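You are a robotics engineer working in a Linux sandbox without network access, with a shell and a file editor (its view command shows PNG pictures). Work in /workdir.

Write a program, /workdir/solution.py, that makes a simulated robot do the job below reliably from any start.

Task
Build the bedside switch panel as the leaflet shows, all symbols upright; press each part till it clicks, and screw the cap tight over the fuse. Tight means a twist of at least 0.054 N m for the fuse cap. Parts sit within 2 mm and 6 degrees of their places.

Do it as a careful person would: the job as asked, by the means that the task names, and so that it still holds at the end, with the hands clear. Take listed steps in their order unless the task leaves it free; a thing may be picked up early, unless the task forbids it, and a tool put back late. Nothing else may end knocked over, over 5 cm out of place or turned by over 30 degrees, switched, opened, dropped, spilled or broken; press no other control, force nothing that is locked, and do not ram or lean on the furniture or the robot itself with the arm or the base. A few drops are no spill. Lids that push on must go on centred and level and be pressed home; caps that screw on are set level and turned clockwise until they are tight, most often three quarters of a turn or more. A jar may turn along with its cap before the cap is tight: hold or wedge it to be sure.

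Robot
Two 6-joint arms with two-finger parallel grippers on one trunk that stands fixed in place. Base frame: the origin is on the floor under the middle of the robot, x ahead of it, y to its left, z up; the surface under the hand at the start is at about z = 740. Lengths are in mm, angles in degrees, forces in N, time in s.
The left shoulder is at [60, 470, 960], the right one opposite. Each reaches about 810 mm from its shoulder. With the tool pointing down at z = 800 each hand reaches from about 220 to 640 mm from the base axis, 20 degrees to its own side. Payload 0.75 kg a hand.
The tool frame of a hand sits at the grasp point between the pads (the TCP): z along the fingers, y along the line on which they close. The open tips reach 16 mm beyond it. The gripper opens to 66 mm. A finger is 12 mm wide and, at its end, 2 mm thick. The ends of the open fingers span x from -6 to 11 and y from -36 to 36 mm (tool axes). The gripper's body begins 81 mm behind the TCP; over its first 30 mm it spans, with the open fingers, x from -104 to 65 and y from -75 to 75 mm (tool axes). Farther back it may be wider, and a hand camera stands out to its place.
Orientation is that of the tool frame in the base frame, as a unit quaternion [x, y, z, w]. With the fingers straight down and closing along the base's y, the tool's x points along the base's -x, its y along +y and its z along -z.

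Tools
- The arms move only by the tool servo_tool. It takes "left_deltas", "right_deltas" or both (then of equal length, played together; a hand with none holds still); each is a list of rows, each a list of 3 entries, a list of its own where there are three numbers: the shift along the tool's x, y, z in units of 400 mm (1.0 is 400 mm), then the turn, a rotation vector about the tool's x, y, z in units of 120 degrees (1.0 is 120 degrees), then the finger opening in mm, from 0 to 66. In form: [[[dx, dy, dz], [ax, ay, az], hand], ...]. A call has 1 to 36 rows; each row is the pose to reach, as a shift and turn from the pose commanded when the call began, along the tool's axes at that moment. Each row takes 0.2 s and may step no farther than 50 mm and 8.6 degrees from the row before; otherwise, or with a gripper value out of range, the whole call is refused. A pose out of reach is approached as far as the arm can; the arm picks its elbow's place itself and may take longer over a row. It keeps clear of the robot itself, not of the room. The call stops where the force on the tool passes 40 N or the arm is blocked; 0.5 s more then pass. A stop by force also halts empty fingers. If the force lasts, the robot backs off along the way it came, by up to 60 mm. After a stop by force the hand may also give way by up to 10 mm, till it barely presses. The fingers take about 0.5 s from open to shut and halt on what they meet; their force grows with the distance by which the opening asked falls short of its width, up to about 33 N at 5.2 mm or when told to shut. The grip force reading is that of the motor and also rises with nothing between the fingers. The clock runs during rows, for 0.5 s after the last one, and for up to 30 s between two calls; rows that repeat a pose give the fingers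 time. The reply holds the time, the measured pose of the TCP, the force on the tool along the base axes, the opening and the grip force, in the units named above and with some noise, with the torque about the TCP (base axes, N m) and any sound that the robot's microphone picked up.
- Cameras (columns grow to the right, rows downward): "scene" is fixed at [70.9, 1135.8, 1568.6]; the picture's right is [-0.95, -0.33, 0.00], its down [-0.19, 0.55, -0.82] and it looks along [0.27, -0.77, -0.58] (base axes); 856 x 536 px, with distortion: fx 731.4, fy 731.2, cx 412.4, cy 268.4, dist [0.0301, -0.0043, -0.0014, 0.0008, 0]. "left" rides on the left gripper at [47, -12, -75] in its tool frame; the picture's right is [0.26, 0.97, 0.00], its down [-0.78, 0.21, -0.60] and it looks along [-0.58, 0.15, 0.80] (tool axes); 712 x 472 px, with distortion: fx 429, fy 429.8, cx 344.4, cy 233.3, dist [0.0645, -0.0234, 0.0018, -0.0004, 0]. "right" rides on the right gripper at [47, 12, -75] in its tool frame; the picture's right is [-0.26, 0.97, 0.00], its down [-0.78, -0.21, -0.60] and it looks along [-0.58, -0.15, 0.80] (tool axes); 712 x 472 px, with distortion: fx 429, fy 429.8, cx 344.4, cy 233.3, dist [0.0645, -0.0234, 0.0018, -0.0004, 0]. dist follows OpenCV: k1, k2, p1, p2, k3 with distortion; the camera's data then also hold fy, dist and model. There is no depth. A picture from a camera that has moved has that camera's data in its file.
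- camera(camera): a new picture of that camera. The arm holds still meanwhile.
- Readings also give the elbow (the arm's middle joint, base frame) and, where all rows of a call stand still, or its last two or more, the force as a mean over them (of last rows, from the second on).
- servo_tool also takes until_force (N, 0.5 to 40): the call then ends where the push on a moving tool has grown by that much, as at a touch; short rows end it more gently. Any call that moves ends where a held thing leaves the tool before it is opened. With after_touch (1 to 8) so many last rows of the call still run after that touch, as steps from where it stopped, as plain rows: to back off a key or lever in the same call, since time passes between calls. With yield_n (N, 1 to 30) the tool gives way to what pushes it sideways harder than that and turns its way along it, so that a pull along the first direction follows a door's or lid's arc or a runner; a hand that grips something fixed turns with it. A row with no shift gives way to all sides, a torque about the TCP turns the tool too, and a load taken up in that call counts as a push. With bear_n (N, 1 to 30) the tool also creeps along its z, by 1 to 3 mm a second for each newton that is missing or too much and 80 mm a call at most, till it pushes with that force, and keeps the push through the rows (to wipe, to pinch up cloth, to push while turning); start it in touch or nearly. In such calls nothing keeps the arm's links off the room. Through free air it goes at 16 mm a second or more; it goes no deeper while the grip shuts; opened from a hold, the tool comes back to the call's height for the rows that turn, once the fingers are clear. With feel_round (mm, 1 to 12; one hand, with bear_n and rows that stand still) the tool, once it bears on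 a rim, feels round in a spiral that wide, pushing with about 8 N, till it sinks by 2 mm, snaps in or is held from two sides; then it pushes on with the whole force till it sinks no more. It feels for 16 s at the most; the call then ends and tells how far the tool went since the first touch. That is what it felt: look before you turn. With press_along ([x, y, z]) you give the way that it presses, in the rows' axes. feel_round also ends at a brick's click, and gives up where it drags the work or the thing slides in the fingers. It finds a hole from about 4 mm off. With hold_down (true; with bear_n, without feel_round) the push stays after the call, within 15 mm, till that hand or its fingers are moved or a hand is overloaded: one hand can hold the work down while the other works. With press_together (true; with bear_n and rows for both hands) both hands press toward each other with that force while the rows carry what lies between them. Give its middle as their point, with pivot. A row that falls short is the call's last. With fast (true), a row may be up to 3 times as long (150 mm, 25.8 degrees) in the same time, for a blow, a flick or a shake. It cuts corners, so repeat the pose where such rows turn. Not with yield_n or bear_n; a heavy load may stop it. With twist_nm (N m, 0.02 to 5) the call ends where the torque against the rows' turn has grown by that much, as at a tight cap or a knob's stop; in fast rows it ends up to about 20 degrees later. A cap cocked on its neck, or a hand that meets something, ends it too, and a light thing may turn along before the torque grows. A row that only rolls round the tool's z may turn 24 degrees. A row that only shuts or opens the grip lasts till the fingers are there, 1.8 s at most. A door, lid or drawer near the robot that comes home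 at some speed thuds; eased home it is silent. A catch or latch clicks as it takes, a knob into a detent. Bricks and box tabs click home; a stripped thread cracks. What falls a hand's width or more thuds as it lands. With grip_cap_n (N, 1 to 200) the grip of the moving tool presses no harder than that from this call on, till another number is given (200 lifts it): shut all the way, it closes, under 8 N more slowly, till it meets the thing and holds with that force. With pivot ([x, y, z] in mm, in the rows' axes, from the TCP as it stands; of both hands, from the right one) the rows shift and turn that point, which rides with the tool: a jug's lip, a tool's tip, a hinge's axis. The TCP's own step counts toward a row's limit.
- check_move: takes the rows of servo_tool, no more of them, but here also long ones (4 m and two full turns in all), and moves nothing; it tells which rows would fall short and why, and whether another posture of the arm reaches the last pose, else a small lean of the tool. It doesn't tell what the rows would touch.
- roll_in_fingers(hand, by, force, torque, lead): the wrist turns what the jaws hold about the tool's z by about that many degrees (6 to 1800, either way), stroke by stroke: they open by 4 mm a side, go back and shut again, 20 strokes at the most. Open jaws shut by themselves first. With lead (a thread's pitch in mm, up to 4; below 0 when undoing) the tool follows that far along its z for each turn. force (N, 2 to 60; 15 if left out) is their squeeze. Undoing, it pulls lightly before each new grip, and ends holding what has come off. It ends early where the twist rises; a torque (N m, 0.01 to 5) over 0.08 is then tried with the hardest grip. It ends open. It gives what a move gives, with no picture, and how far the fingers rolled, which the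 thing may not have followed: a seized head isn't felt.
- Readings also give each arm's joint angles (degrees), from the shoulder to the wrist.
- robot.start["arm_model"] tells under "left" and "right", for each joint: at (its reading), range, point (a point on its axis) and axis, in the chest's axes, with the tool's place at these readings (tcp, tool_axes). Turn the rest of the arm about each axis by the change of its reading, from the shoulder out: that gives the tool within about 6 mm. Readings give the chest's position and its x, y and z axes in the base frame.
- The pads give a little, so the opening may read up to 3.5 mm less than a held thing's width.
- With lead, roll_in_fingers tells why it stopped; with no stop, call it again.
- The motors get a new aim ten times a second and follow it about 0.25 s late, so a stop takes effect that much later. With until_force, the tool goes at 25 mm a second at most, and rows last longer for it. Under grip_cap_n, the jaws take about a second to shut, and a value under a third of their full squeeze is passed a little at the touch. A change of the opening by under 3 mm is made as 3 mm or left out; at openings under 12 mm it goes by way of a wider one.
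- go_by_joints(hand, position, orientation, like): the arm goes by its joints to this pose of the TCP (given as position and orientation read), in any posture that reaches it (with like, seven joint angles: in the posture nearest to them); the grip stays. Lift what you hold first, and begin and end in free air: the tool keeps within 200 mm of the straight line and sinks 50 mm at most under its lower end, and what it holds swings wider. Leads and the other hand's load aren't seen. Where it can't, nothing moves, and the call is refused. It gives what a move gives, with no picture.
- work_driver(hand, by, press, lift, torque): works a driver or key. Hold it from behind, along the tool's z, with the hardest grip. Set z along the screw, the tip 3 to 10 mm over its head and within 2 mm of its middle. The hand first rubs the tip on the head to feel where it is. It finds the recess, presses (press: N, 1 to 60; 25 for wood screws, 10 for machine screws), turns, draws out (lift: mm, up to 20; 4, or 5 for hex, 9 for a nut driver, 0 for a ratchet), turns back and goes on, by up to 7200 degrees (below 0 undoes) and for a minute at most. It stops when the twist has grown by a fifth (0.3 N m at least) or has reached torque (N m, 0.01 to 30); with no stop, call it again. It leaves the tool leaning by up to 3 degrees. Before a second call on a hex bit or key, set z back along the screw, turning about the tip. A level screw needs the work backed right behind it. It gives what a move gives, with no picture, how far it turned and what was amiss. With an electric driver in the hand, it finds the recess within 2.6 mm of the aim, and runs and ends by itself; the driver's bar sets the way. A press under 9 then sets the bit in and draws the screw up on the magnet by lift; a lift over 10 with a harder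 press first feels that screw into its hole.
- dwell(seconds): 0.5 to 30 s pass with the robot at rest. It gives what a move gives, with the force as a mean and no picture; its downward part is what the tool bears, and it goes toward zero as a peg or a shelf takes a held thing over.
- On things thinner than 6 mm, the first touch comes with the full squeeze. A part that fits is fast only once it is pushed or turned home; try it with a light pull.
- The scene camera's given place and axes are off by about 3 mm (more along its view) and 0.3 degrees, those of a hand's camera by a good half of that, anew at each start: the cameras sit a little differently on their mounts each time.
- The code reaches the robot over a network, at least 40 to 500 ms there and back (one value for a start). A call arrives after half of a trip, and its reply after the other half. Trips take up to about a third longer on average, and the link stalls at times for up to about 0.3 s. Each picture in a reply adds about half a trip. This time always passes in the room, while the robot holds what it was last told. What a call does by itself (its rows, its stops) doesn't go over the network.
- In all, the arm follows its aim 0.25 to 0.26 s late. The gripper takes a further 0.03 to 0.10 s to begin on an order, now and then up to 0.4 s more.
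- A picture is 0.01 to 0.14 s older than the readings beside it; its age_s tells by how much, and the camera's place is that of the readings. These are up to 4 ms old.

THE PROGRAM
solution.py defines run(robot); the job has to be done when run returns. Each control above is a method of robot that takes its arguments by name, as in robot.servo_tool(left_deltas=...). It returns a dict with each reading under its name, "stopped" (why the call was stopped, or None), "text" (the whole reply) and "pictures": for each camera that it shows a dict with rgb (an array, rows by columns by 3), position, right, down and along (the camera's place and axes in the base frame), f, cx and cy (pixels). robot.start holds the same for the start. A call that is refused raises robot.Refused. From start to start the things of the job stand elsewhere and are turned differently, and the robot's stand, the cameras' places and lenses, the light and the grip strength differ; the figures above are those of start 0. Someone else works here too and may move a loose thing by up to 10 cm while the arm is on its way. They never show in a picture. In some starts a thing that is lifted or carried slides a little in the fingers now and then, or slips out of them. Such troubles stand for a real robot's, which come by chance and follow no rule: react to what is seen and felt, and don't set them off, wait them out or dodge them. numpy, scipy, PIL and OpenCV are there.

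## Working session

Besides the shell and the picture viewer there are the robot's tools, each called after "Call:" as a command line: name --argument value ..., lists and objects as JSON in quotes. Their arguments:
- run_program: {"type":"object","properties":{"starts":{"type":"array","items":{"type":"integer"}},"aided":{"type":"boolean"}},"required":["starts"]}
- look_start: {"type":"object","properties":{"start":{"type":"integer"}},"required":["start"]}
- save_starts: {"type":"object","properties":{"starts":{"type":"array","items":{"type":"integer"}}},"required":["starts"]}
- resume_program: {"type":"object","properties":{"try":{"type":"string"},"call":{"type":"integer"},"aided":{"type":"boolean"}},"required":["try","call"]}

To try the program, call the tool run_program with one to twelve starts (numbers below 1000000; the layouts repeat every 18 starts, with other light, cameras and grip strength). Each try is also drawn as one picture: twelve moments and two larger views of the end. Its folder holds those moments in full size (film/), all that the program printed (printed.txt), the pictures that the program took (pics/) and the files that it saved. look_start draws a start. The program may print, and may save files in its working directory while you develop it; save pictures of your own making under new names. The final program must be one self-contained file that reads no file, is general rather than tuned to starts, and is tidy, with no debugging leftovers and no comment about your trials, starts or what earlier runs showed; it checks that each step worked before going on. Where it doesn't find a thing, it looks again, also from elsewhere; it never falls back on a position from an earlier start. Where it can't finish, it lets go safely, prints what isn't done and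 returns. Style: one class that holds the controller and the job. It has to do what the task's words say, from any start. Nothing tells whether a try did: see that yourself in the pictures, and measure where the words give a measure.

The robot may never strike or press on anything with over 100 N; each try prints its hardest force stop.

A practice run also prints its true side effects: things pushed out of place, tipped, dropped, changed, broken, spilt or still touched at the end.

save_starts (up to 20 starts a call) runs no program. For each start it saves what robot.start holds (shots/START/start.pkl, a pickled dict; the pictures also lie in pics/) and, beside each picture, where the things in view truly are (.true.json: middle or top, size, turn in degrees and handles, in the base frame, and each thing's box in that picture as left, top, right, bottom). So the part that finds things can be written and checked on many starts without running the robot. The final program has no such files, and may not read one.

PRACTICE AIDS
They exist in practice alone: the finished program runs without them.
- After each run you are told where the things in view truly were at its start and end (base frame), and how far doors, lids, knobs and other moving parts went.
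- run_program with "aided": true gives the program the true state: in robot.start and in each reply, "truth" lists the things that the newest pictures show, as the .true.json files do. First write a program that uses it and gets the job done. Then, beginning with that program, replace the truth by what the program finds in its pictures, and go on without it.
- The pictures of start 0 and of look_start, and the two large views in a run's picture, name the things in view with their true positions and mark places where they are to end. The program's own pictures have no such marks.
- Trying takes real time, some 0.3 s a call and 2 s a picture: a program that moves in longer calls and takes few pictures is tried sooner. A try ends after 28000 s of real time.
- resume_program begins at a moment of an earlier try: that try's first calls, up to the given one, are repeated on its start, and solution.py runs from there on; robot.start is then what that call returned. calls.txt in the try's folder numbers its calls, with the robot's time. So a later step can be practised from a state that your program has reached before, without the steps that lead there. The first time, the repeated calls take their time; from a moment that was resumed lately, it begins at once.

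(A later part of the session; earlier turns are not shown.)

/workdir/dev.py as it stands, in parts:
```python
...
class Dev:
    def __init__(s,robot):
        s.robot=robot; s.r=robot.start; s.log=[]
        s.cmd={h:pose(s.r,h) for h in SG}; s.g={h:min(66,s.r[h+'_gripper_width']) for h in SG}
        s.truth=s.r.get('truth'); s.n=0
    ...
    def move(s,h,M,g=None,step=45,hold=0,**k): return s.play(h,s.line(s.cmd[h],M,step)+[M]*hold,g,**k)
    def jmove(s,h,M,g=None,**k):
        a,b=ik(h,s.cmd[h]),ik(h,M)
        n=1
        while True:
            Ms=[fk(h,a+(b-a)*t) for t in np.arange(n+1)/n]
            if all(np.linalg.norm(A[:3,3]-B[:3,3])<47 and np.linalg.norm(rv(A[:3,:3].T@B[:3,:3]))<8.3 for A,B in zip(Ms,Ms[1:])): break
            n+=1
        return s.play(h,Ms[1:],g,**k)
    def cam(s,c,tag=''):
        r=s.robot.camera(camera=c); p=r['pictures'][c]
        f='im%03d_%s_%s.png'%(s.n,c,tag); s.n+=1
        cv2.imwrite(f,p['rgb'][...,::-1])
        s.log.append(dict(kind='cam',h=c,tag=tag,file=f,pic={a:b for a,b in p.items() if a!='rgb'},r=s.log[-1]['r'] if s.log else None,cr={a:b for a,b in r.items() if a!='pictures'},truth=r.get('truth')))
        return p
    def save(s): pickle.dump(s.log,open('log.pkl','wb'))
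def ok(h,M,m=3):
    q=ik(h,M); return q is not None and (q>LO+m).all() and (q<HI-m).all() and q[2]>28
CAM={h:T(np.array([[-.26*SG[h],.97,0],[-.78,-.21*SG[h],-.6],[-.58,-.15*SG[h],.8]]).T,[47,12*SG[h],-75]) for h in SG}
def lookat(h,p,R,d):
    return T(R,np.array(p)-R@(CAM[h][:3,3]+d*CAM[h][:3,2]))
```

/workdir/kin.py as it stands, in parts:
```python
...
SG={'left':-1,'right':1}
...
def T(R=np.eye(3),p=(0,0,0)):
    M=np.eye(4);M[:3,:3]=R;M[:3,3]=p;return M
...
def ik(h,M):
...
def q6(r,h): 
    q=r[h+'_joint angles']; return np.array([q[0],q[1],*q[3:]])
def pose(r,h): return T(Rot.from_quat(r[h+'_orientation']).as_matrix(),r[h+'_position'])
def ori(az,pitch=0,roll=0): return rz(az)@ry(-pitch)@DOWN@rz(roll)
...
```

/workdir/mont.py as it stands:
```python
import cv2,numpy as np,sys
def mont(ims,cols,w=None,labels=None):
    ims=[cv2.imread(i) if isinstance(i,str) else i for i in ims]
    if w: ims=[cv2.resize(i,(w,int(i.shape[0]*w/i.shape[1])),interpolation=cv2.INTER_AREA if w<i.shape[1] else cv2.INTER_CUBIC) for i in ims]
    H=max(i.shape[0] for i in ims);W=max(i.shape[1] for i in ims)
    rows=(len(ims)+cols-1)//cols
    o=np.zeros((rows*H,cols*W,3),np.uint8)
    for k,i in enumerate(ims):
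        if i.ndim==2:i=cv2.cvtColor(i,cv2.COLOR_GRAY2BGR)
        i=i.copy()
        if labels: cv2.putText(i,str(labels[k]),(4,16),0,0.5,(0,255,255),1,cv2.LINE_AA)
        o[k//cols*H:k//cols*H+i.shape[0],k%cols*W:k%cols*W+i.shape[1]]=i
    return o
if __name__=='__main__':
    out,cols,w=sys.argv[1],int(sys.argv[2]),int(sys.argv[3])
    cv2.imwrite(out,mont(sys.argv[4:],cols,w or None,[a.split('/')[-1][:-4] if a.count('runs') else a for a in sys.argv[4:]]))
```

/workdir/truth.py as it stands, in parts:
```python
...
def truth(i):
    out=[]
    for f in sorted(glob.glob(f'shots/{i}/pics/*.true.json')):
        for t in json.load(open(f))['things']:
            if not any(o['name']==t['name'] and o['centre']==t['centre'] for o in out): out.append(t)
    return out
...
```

View /workdir/v/a.png

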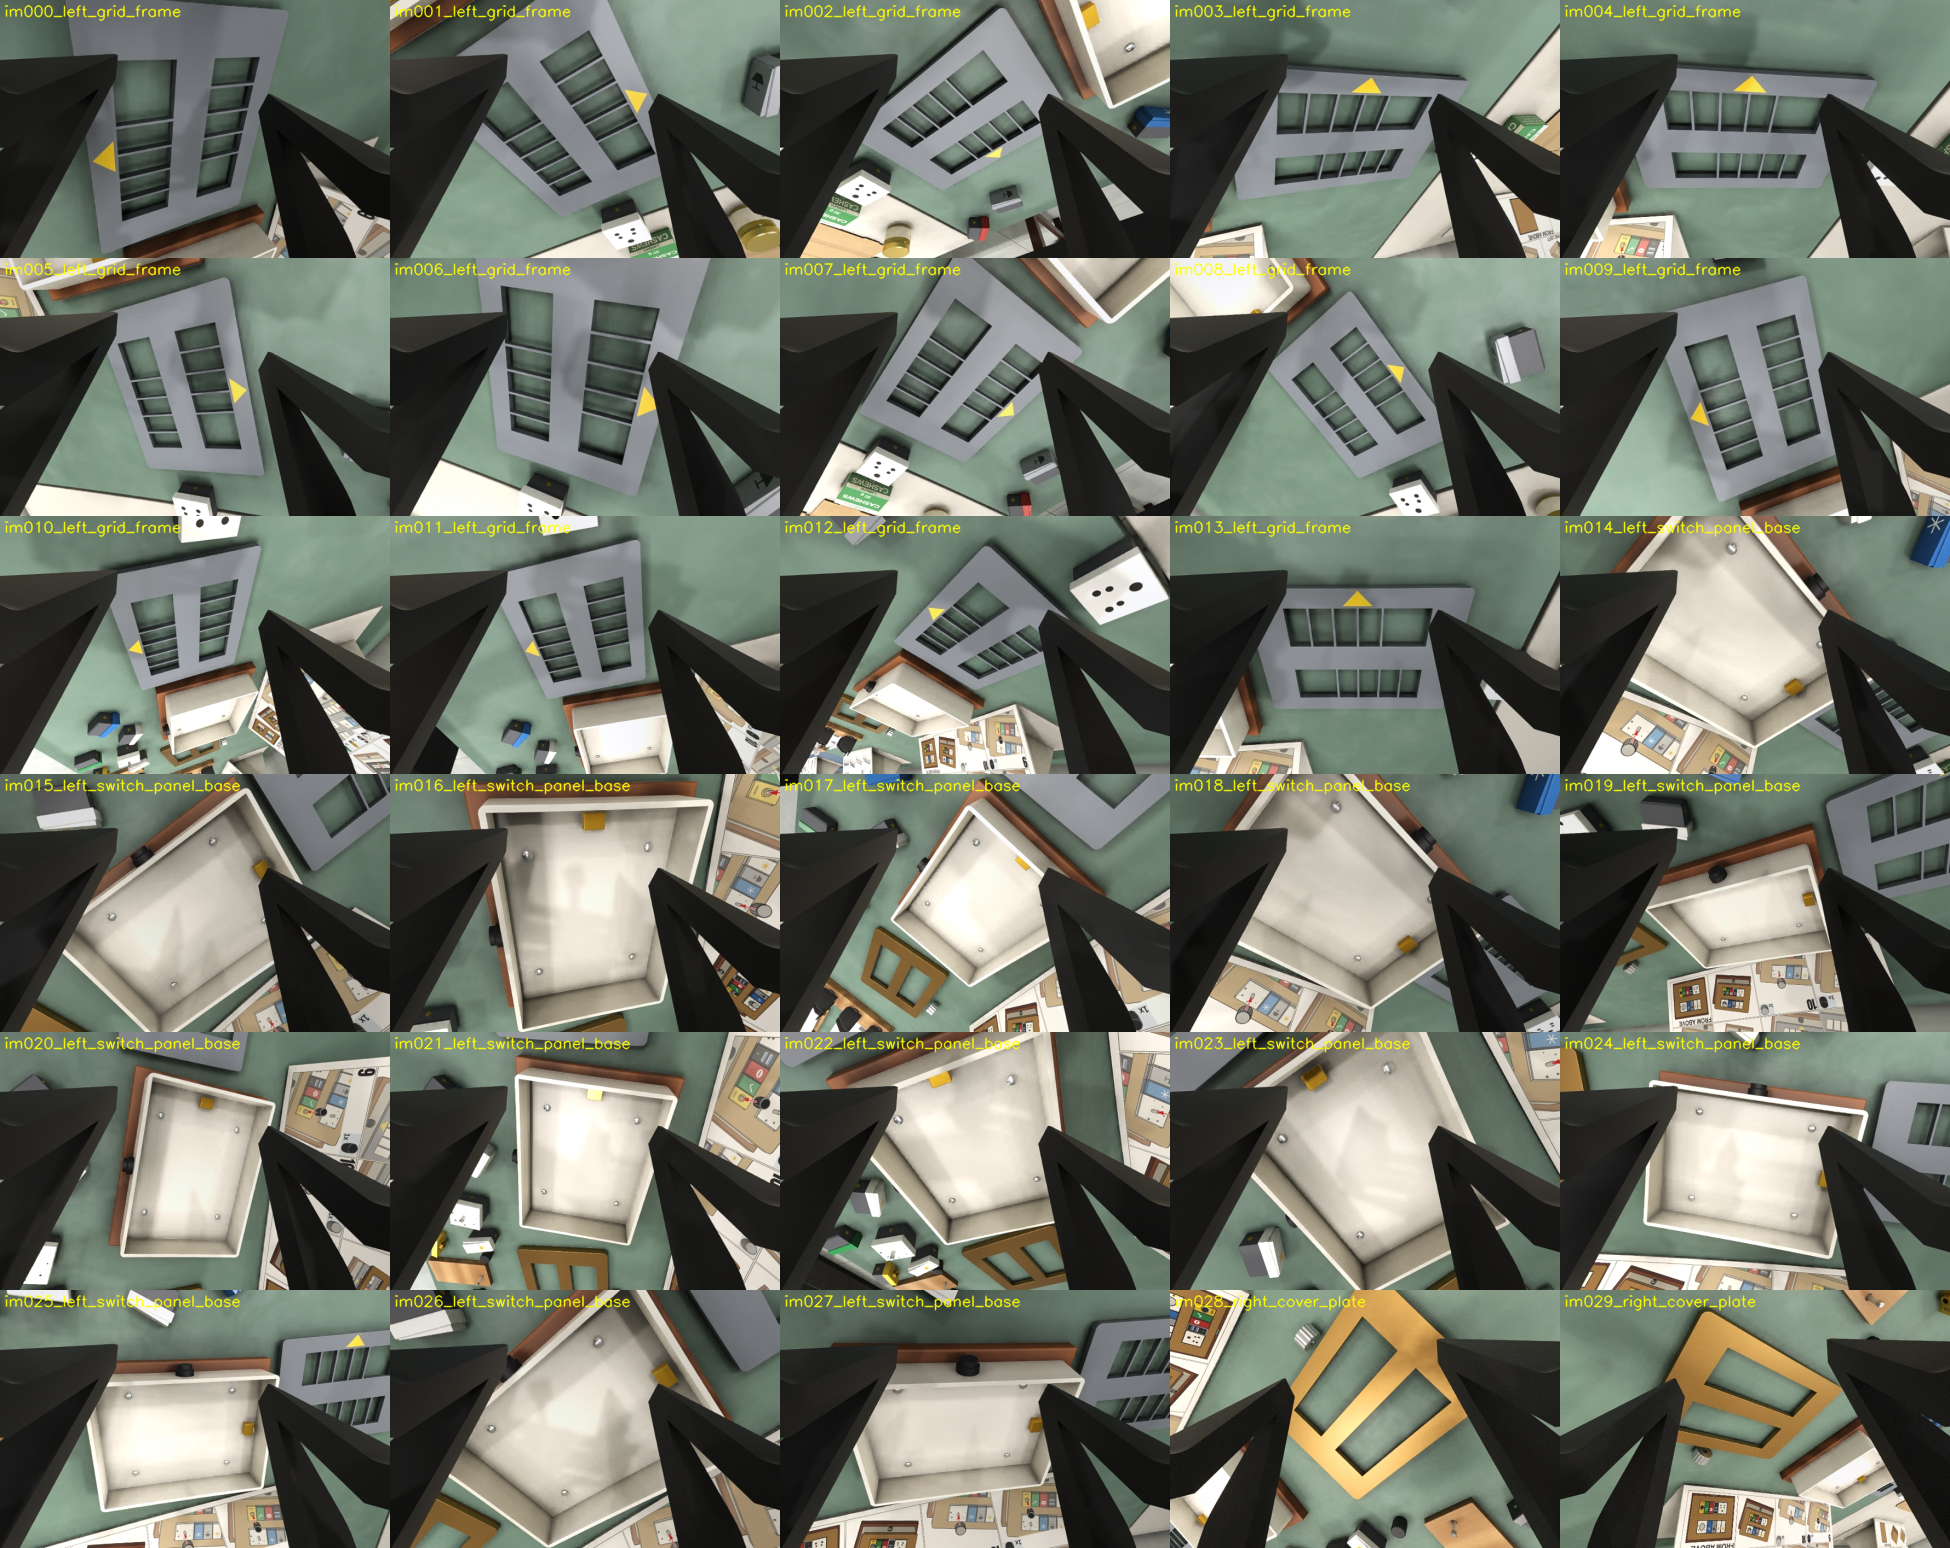

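```bash
cd /workdir; python3 mont.py v/a.png 2 980 runs/004_start10/im00[36]*.png runs/004_start10/im027*.png runs/004_start10/im028*.png
```

```text
(no output)
```

View /workdir/v/a.png

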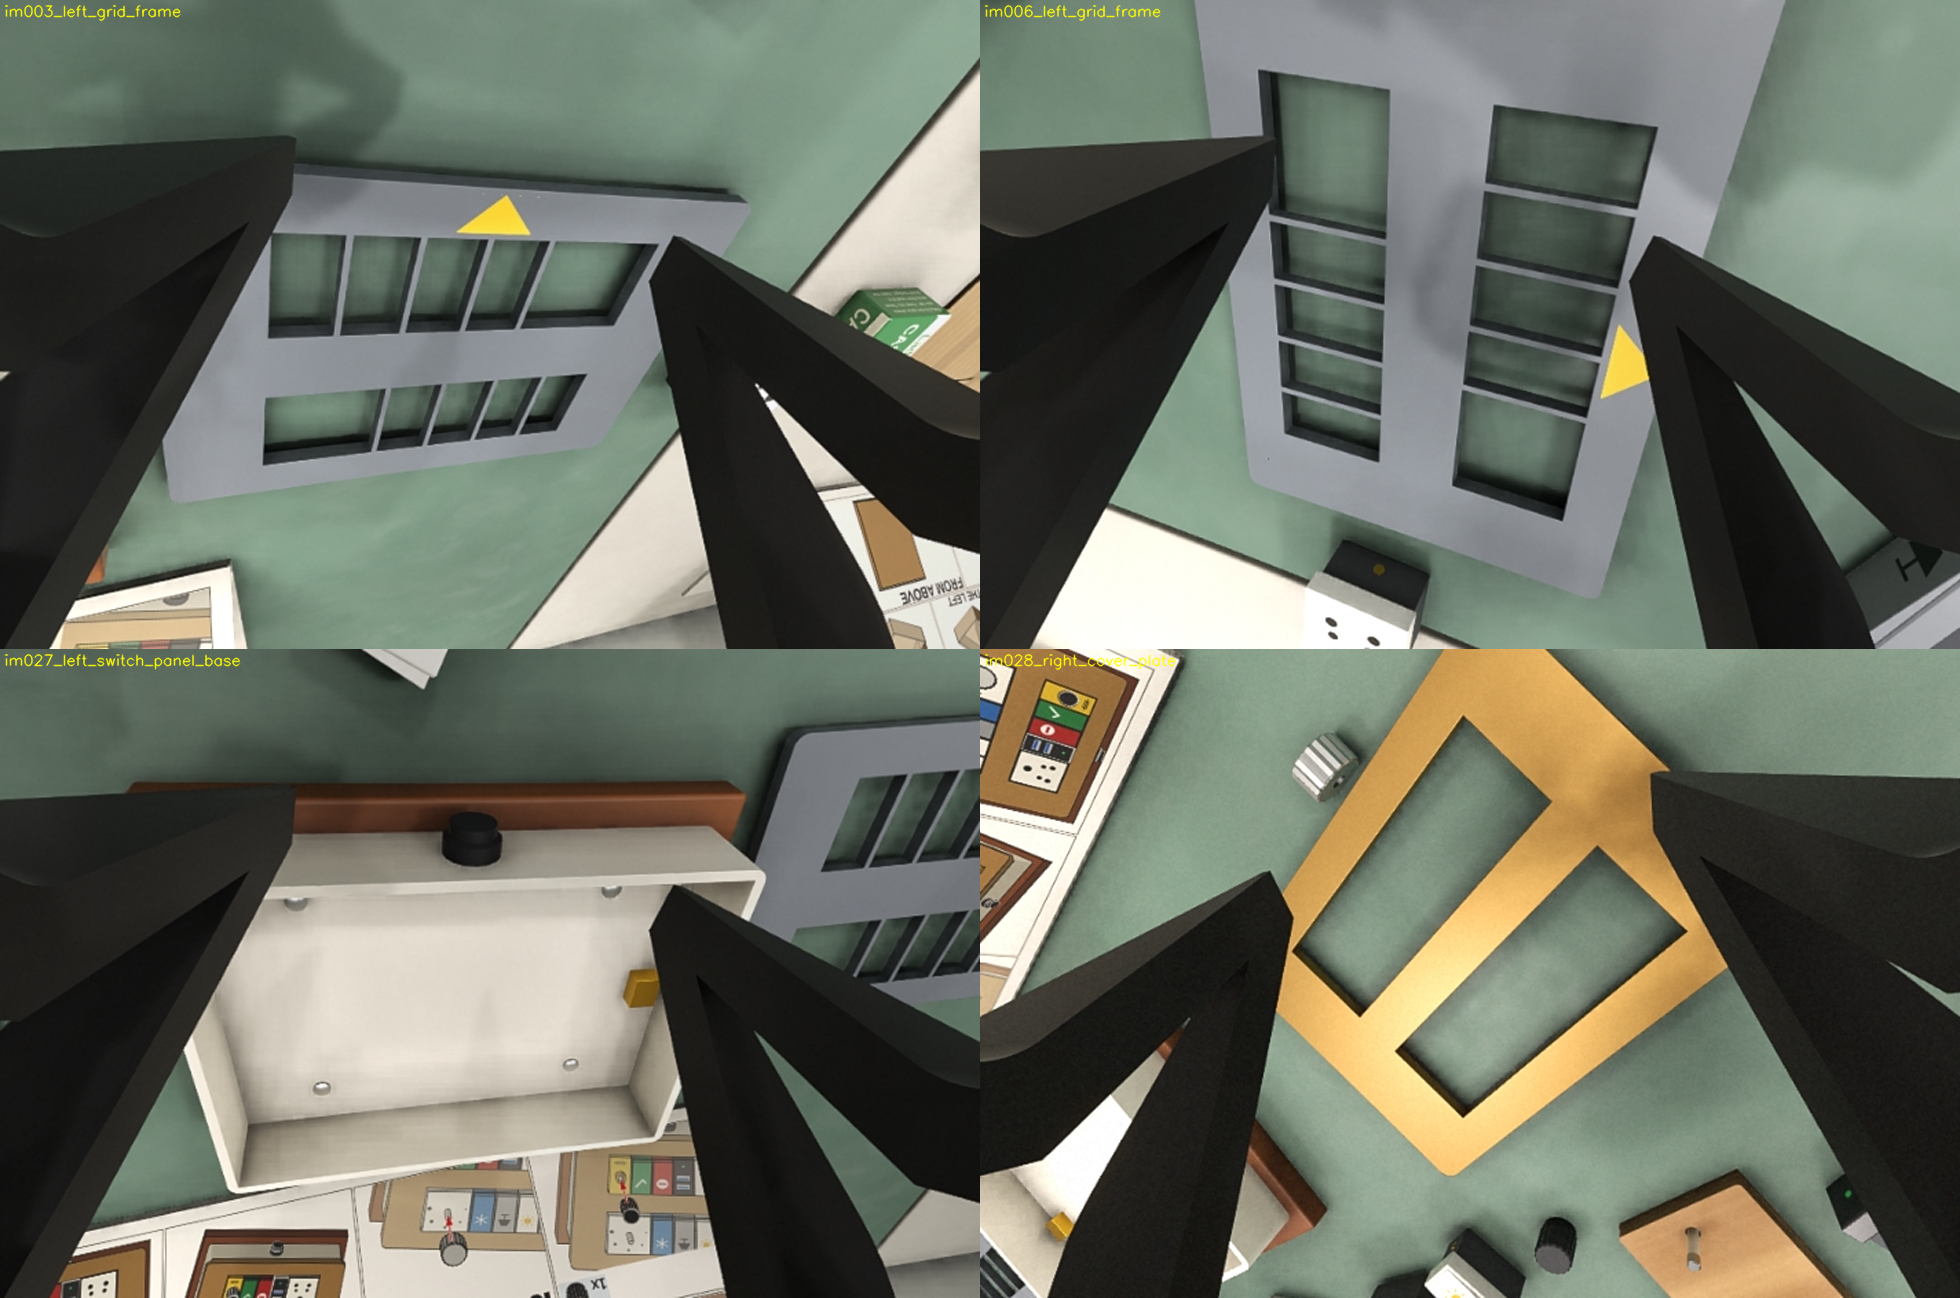

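```bash
cd /workdir; cat > solution.py <<'E'
import sys; sys.path.insert(0,'/workdir')
from dev import *
def run(robot):
    d=Dev(robot); tr=d.truth
    import truth,os
    cwd=os.getcwd(); os.chdir('/workdir'); tr=truth.truth(10); os.chdir(cwd)
    rng=np.random.default_rng(1)
    d.jmove('right',T(ori(0),[330,-400,1000]))
    def views(h,t,n,dist,zmin=812):
        p=np.array(t['centre'])
        a0=t['yaw']
        for k in range(n):
            for it in range(4000):
                R=ori(rng.uniform(-180,180),rng.uniform(0,35),rng.uniform(-180,180))
                M=lookat(h,p,R,rng.uniform(*dist))
                c=R@CAM[h][:3,2]
                az=np.degrees(np.arctan2(c[1],c[0]))
                if abs((az-a0-k*360/n+180)%360-180)>25 or c[2]<-0.85: continue
                if ok(h,M,8) and M[2,3]>zmin and M[0,3]<650 and M[0,3]>200 and (M@[-104,0,-81,1])[2]>830 and (M@[70,0,-81,1])[2]>820 and ik(h,M)[4]>15: break
            else: continue
            C=d.cmd[h].copy(); C[2,3]+=40; 
            M2=M.copy(); M2[2,3]+=40
            if np.abs(ik(h,M)-ik(h,d.cmd[h])).max()>60 and ok(h,C) and ok(h,M2): d.move(h,C); d.jmove(h,M2)
            d.jmove(h,M); d.cam(h,t['name'].replace(' ','_'))
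    for t in tr:
        if t['size'][0]<50 and t['centre'][1]>0: views('left',t,5,(140,185))
    d.jmove('left',T(ori(0),[330,400,1000]))
    for t in tr:
        if t['size'][0]<50 and t['centre'][1]<=0: views('right',t,5,(140,185))
    for h in SG:
        d.jmove(h,T(ori(0,0,0),[450,-SG[h]*300,900]))
        for g in (66,55,45,35,24,12,0):
            d.move(h,d.cmd[h],g,hold=2); d.cam(h,'g%d'%g); print(g,d.r[h+'_gripper_width'],d.r[h+'_grip_force'])
    d.save()
E
```

```text
(no output)
```

Call:
run_program --starts '[10]' --aided true

```text
start 10: the program ran to its end; ended at 382 s after 265 calls; force stops 0; side effects: none; picture: runs/005_start10/film.png
truly, at the start (base frame, mm): switch panel base middle [526.0, 156.0, 766.0], turned -92.0 degrees; fuse middle [352.0, -134.0, 756.0], turned -86.0 degrees; grid frame middle [496.0, 383.0, 745.0], turned -88.0 degrees; light switch middle [380.0, 134.0, 751.0], turned 153.0 degrees; light switch middle [370.0, -22.0, 757.0], turned -76.0 degrees; lamp switch middle [332.0, 425.0, 751.0], turned 168.0 degrees; cooling switch middle [351.0, 211.0, 751.0], turned 138.0 degrees; fan regulator middle [359.0, 42.0, 761.0], turned 173.0 degrees; socket module middle [507.0, 531.0, 755.0], turned -2.0 degrees; charger module middle [339.0, -216.0, 751.0], turned -159.0 degrees; privacy switch middle [290.0, 509.0, 751.0], turned 48.0 degrees; housekeeping switch middle [286.0, 72.0, 751.0], turned 96.0 degrees; fuse holder middle [278.0, -53.0, 751.0], turned 166.0 degrees; fuse cap middle [369.0, -71.0, 749.0], turned 9.0 degrees; cover plate middle [515.0, -134.0, 745.0], turned -82.0 degrees; regulator knob middle [608.0, -135.0, 751.0], turned 82.0 degrees
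truly, at the end (base frame, mm): switch panel base middle [526.0, 156.0, 766.0], turned -92.0 degrees; fuse middle [352.0, -134.0, 756.0], turned -86.0 degrees; grid frame middle [496.0, 383.0, 745.0], turned -88.0 degrees; light switch middle [380.0, 134.0, 751.0], turned 153.0 degrees; light switch middle [370.0, -22.0, 757.0], turned -76.0 degrees; lamp switch middle [332.0, 425.0, 751.0], turned 168.0 degrees; cooling switch middle [351.0, 211.0, 751.0], turned 138.0 degrees; fan regulator middle [359.0, 42.0, 761.0], turned 173.0 degrees; socket module middle [507.0, 531.0, 755.0], turned -2.0 degrees; privacy switch middle [290.0, 509.0, 751.0], turned 48.0 degrees; housekeeping switch middle [286.0, 72.0, 751.0], turned 96.0 degrees; fuse holder middle [278.0, -53.0, 751.0], turned 166.0 degrees; fuse cap middle [369.0, -71.0, 749.0], turned 9.0 degrees; cover plate middle [515.0, -134.0, 745.0], turned -82.0 degrees; regulator knob middle [608.0, -135.0, 751.0], turned 82.0 degrees; vane middle [407.0, -388.0, 778.0], turned -90.0 degrees
66 66.0 0.0
55 55.0 0.1
45 45.0 0.1
35 35.0 0.1
24 24.0 0.1
12 12.0 0.1
0 0.0 25.9
66 66.0 0.0
55 55.0 0.1
45 45.0 0.1
35 35.0 0.1
24 24.0 0.0
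12 12.0 0.1
0 0.0 26.4
```

```bash
cd /workdir; python3 - <<'E'
import glob,cv2
from mont import mont
F=[f for f in sorted(glob.glob('runs/005_start10/im*.png')) if '_g' not in f]
ims=[cv2.imread(f)[233-120:233+120,344-120:344+120] for f in F]
lab=[f.split('/')[-1][2:5]+f.split('_',3)[-1][:9] for f in F]
cv2.imwrite('v/a.png',mont(ims[:32],8,None,lab[:32]));cv2.imwrite('v/b.png',mont(ims[32:],8,None,lab[32:]));print(len(F))
E
```

```text
63
```

View /workdir/v/a.png

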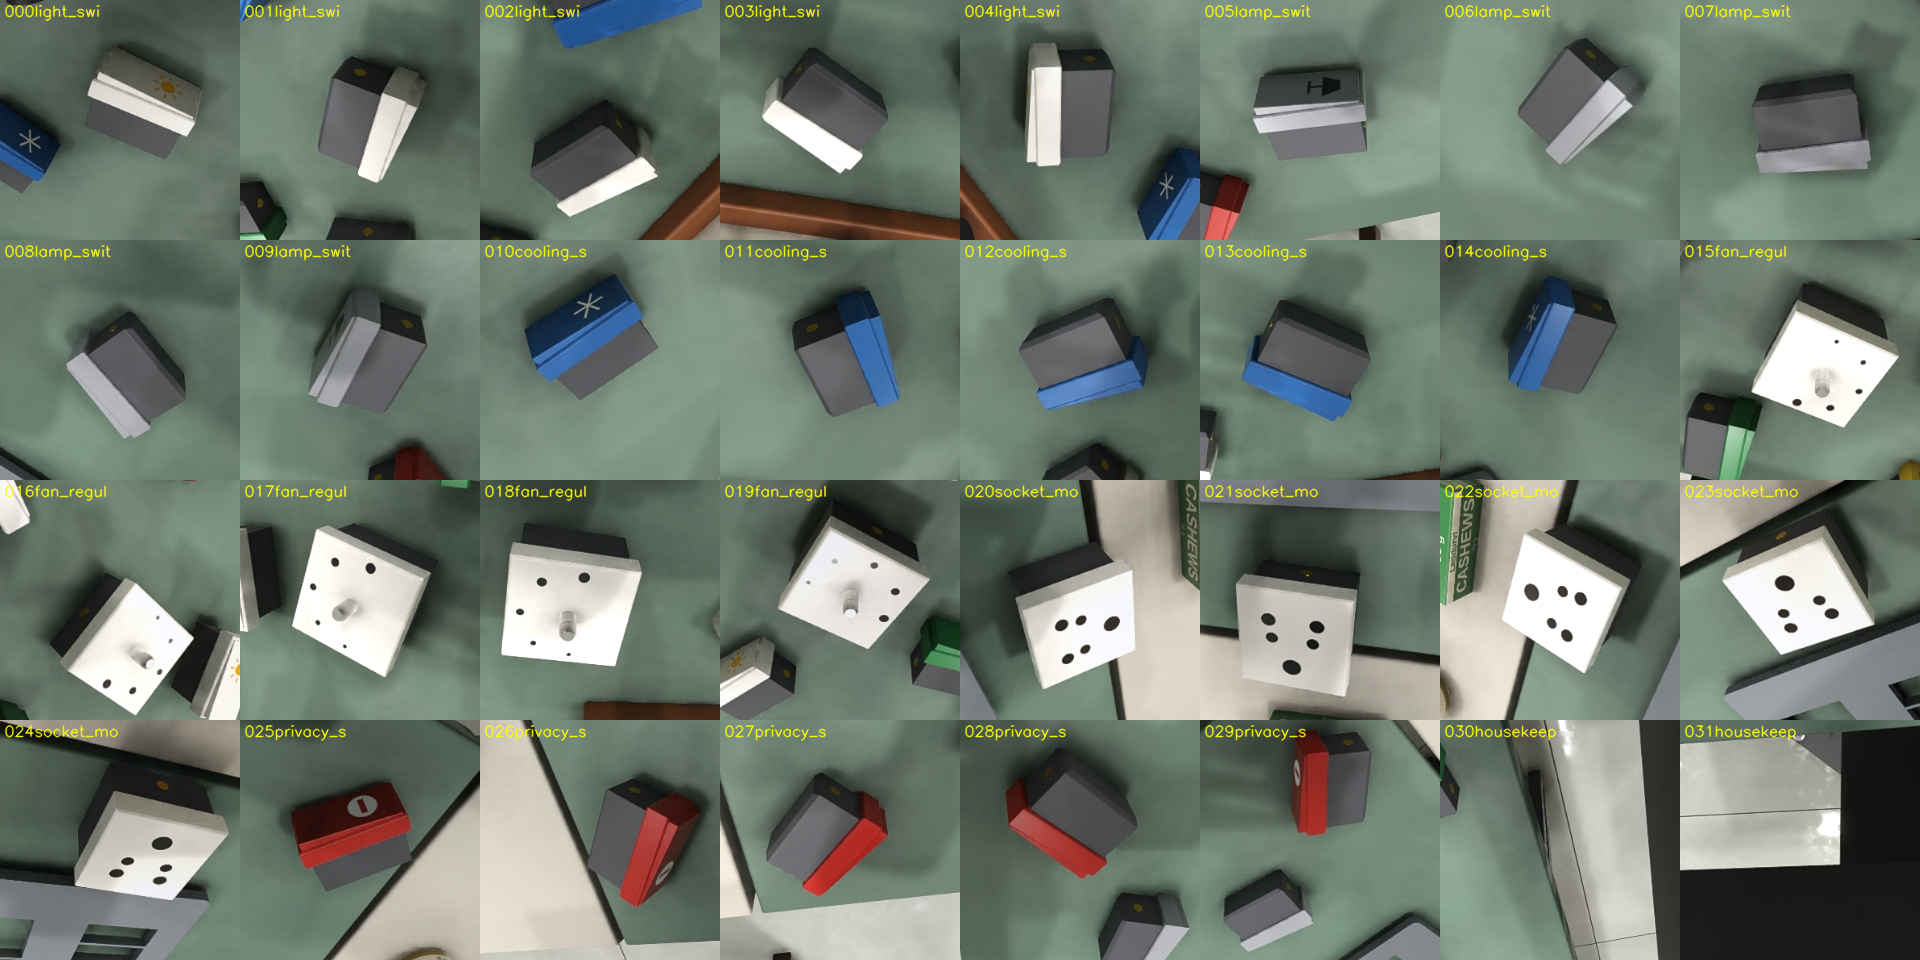

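View /workdir/v/b.png

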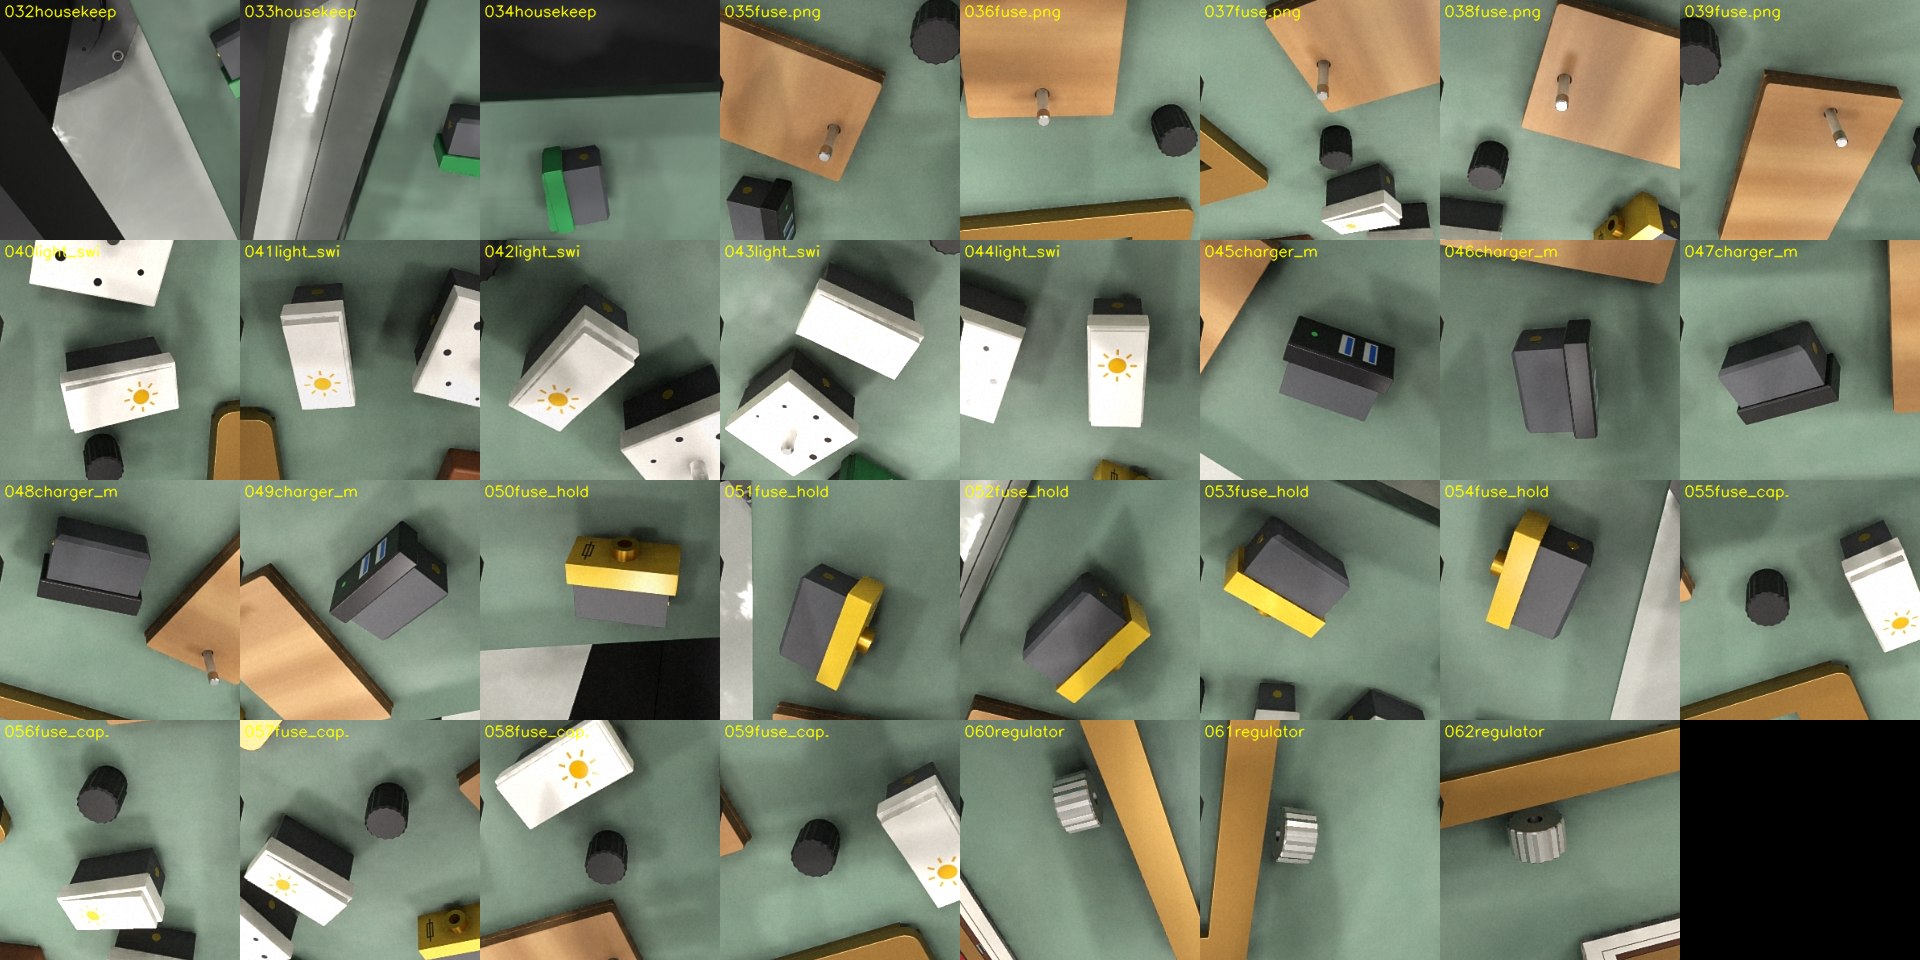

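```bash
cd /workdir; python3 - <<'E'
import pickle,glob,cv2
from kin import *
from mont import mont
L=pickle.load(open('runs/005_start10/log.pkl','rb'))
for i,e in enumerate(L):
    if e['kind']=='move':
        M=pose(e['r'],e['h']);C=e['cmd']
        if np.linalg.norm(M[:3,3]-C[:3,3])>22 or 'stop' in e['r']['text'][:100]:
            print(i,e['h'],np.round(C[:3,3]),np.round(M[:3,3]-C[:3,3],1),np.round(q6(e['r'],e['h'])),np.round(ik(e['h'],C)),e['r']['text'].split('time_s')[0][:200], e['r']['text'].split('chest axes')[1][50:])
F=[f for f in sorted(glob.glob('runs/005_start10/im*_g*.png'))]
cv2.imwrite('v/a.png',mont([np.clip((cv2.imread(f)/255.)**.6*255,0,255).astype(np.uint8) for f in F[:8]]+[cv2.imread(F[-1])],3,620,[f[-16:] for f in F[:9]]))
i=[k for k,e in enumerate(L) if e['kind']=='cam' and e['file'].startswith('im030')][0]
for e in L[i-4:i]:
    if e['kind']=='move': print(np.round(e['cmd'][:3,3]),np.round(ik('left',e['cmd'])),np.round(q6(e['r'],'left')),e['r']['text'][:100], [k for k in e['r'] if k not in L[0]['r']])
E
```

```text
110 left [222. 530. 814.] [10.9  2.2 39.6] [-16. -26. 160.  -6.  33. -68.] [-13. -18. 167. -23.  17. -38.]  0]]
112 left [222. 530. 854.] [11.   2.1 35.8] [-16. -33. 155.  -5.  46. -70.] [-13. -31. 163. -12.  33. -50.]  0]]
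113 left [284.  14. 855.] [-79.4  10.4  37.6] [ 72.  28.  82.   1.  72. 134.] [ 64.  38.  73.  -1.  70. 139.]  0]]
114 left [284.  14. 815.] [-80.1   4.   42.1] [ 72.  32.  83.   1.  67. 135.] [ 64.  41.  75.  -1.  65. 139.]  0]]
116 left [284.  14. 855.] [-81.6   8.6  25.4] [ 72.  30.  81.   1.  72. 135.] [ 64.  38.  73.  -1.  70. 139.]  0]]
117 left [322.  48. 859.] [-76.1  -4.8  27.6] [ 66.  30.  81.   0.  73. -31.] [ 59.  35.  77.  -2.  69. -27.]  0]]
118 left [343.  72. 861.] [-72.4 -10.   27.1] [  63.   28.   83.   -0.   73. -139.] [  56.   34.   79.   -3.   69. -135.]  0]]
119 left [343.  72. 821.] [-71.8 -10.7  39.7] [  63.   30.   86.   -0.   67. -139.] [  56.   37.   81.   -3.   63. -135.]  0]]
121 left [343.  72. 861.] [-73.6  -5.8  22.7] [  63.   28.   84.   -0.   73. -139.] [  56.   34.   79.   -3.   69. -135.]  0]]
122 left [293. 128. 866.] [-58.9  -1.1  34.6] [ 66.  12. 106.  -6.  62. -62.] [ 59.  19. 104.  -9.  56. -56.]  0]]
123 left [293. 128. 826.] [-60.2  -0.3  44.4] [ 66.  14. 110.  -6.  55. -61.] [ 59.  23. 106.  -9.  49. -55.]  0]]
125 left [256. 130. 819.] [-58.9   5.6  36.9] [ 68.  12. 115.  -1.  52. -23.] [ 61.  20. 112.  -4.  45. -16.]  0]]
127 left [256. 130. 859.] [-59.9   6.4  32. ] [ 68.   9. 113.  -1.  58. -23.] [ 61.  16. 110.  -4.  51. -17.]  0]]
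128 left [232.  65. 853.] [-69.   12.8  40.2] [ 74.  17. 101.   3.  64.  56.] [67. 25. 96.  0. 59. 60.]  0]]
129 left [232.  65. 813.] [-69.5  10.4  45.3] [ 74.  20. 103.   3.  58.  56.] [67. 29. 98.  0. 53. 60.]  0]]
131 left [ 330.  400. 1000.] [ -1.9 -17.2  36.1] [ 17. -12. 108.   1.  87.   7.] [ 15. -14. 117.   0.  77.  15.]  0]]
235 left [450. 300. 900.] [-32.8 -32.4  28.4] [29. 16. 94.  1. 73. 18.] [24. 19. 96. -0. 65. 24.]  0]]
236 left [450. 300. 900.] [-32.  -32.8  28.3] [29. 16. 94.  1. 73. 18.] [24. 19. 96. -0. 65. 24.]  0]]
238 left [450. 300. 900.] [-31.3 -33.5  28.2] [29. 16. 94.  1. 73. 18.] [24. 19. 96. -0. 65. 24.]  0]]
240 left [450. 300. 900.] [-31.1 -33.7  28.3] [29. 16. 94.  1. 73. 18.] [24. 19. 96. -0. 65. 24.]  0]]
242 left [450. 300. 900.] [-31.  -34.   28.3] [29. 16. 94.  1. 73. 18.] [24. 19. 96. -0. 65. 24.]  0]]
244 left [450. 300. 900.] [-30.8 -34.1  28.3] [29. 16. 94.  1. 73. 18.] [24. 19. 96. -0. 65. 24.]  0]]
246 left [450. 300. 900.] [-30.7 -34.2  28.2] [29. 16. 94.  2. 73. 18.] [24. 19. 96. -0. 65. 24.]  0]]
248 left [450. 300. 900.] [-30.7 -34.4  28.2] [29. 16. 94.  2. 73. 18.] [24. 19. 96. -0. 65. 24.]  0]]
[222. 530. 854.] [-13. -31. 163. -12.  33. -50.] [-16. -33. 155.  -5.  46. -70.] time_s: 175.4
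left_position: [232.7, 532.1, 890.2]
left_orientation: [0.473, 0.874, 0.1, 0.057]
left ["left joints allow a turn about the tool's z of"]
[284.  14. 855.] [ 64.  38.  73.  -1.  70. 139.] [ 72.  28.  82.   1.  72. 134.] time_s: 179.5
left_position: [204.9, 24.8, 892.5]
left_orientation: [-0.522, 0.852, 0.022, -0.005]
l ["left joints allow a turn about the tool's z of"]
[284.  14. 815.] [ 64.  41.  75.  -1.  65. 139.] [ 72.  32.  83.   1.  67. 135.] time_s: 180.4
left_position: [204.2, 18.4, 857.0]
left_orientation: [-0.528, 0.849, 0.019, -0.006]
l ["left joints allow a turn about the tool's z of"]
```

View /workdir/v/a.png

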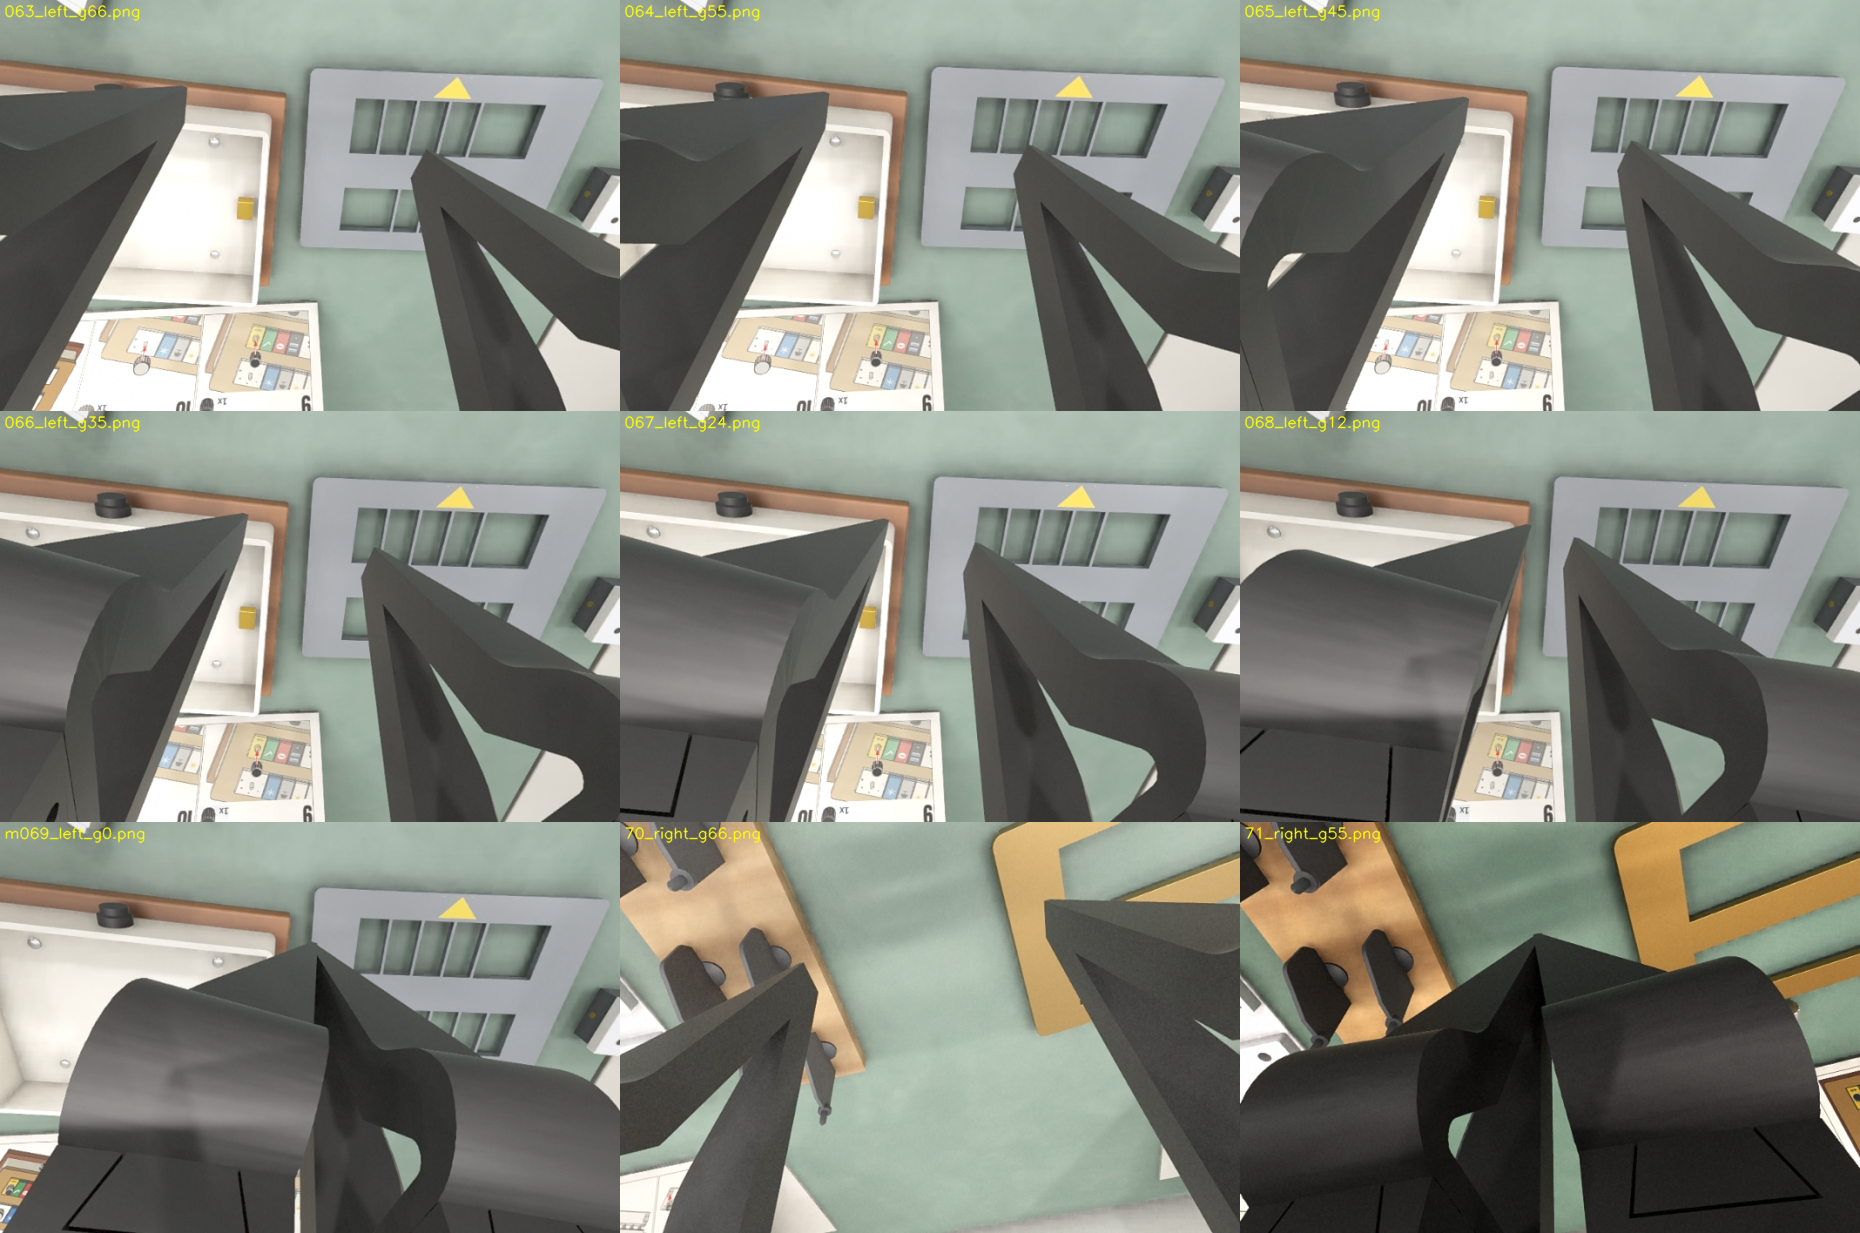

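```bash
cd /workdir
cat > vis0.py <<'E'
import numpy as np,cv2,pickle
from kin import *
def proj(p,C,X):
    Xc=(X-C[:3,3])@C[:3,:3]; z=np.maximum(Xc[...,2],1e-3); x,y=Xc[...,0]/z,Xc[...,1]/z
    k1,k2,p1,p2,k3=p['dist']; r=np.minimum(x*x+y*y,1.6); f=1+r*(k1+r*k2)
    return np.stack([p['f']*(x*f+2*p1*x*y+p2*(r+2*x*x))+p['cx'],p['fy']*(y*f+p1*(r+2*y*y)+2*p2*x*y)+p['cy']],-1)
def ray(p,uv):
    K=np.array([[p['f'],0,p['cx']],[0,p['fy'],p['cy']],[0,0,1]])
    xy=cv2.undistortPoints(np.array(uv,float).reshape(-1,1,2),K,np.array(p['dist']))[:,0]
    return np.c_[xy,np.ones(len(xy))]
def ortho(p,C,im,M,xr,yr,s,z=0):
    xs=np.arange(xr[0]*s,xr[1]*s+1)/s; ys=np.arange(yr[1]*s,yr[0]*s-1,-1)/s
    X=np.stack([*np.meshgrid(xs,ys),np.full((len(ys),len(xs)),z)],-1)@M[:3,:3].T+M[:3,3]
    uv=proj(p,C,X).astype(np.float32)
    return cv2.remap(im,uv[...,0],uv[...,1],cv2.INTER_CUBIC)
def load(run):
    L=pickle.load(open(f'runs/{run}/log.pkl','rb')); out=[]
    for e in L:
        if e['kind']=='cam': e['im']=cv2.imread(f'runs/{run}/'+e['file']); out.append(e)
    return out
def grid(o,xr,yr,s,d=10):
    o=o.copy()
    for x in range(int(np.ceil(xr[0]/d))*d,int(xr[1])+1,d):
        u=int(round((x-xr[0])*s)); o[:,u]=o[:,u]*0.6+np.array([0,0,100]); cv2.putText(o,str(x),(u+1,10),0,0.35,(0,255,255))
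    for y in range(int(np.ceil(yr[0]/d))*d,int(yr[1])+1,d):
        v=int(round((yr[1]-y)*s)); o[v]=o[v]*0.6+np.array([0,0,100]); cv2.putText(o,str(y),(1,v-1),0,0.35,(0,255,255))
    return o
E
python3 - <<'E'
from vis0 import *
from mont import mont
L=load('004_start10')
# finger vertices by triangulation
L2=load('005_start10')
ims=[np.clip((e['im']/255.)**.6*255,0,255).astype(np.uint8) for e in L2[63:70]]
def g(im):
    im=cv2.resize(im,None,fx=1.4,fy=1.4,interpolation=cv2.INTER_CUBIC)
    for x in range(0,712,50): im[:,int(x*1.4)]=(0,0,200); cv2.putText(im,str(x),(int(x*1.4),10),0,.4,(0,255,255))
    for x in range(0,472,50): im[int(x*1.4)]=(0,0,200); cv2.putText(im,str(x),(0,int(x*1.4)),0,.4,(0,255,255))
    return im
cv2.imwrite('v/a.png',mont([g(ims[i]) for i in (0,2,4,6)],2))
E
```

```text
(no output)
```

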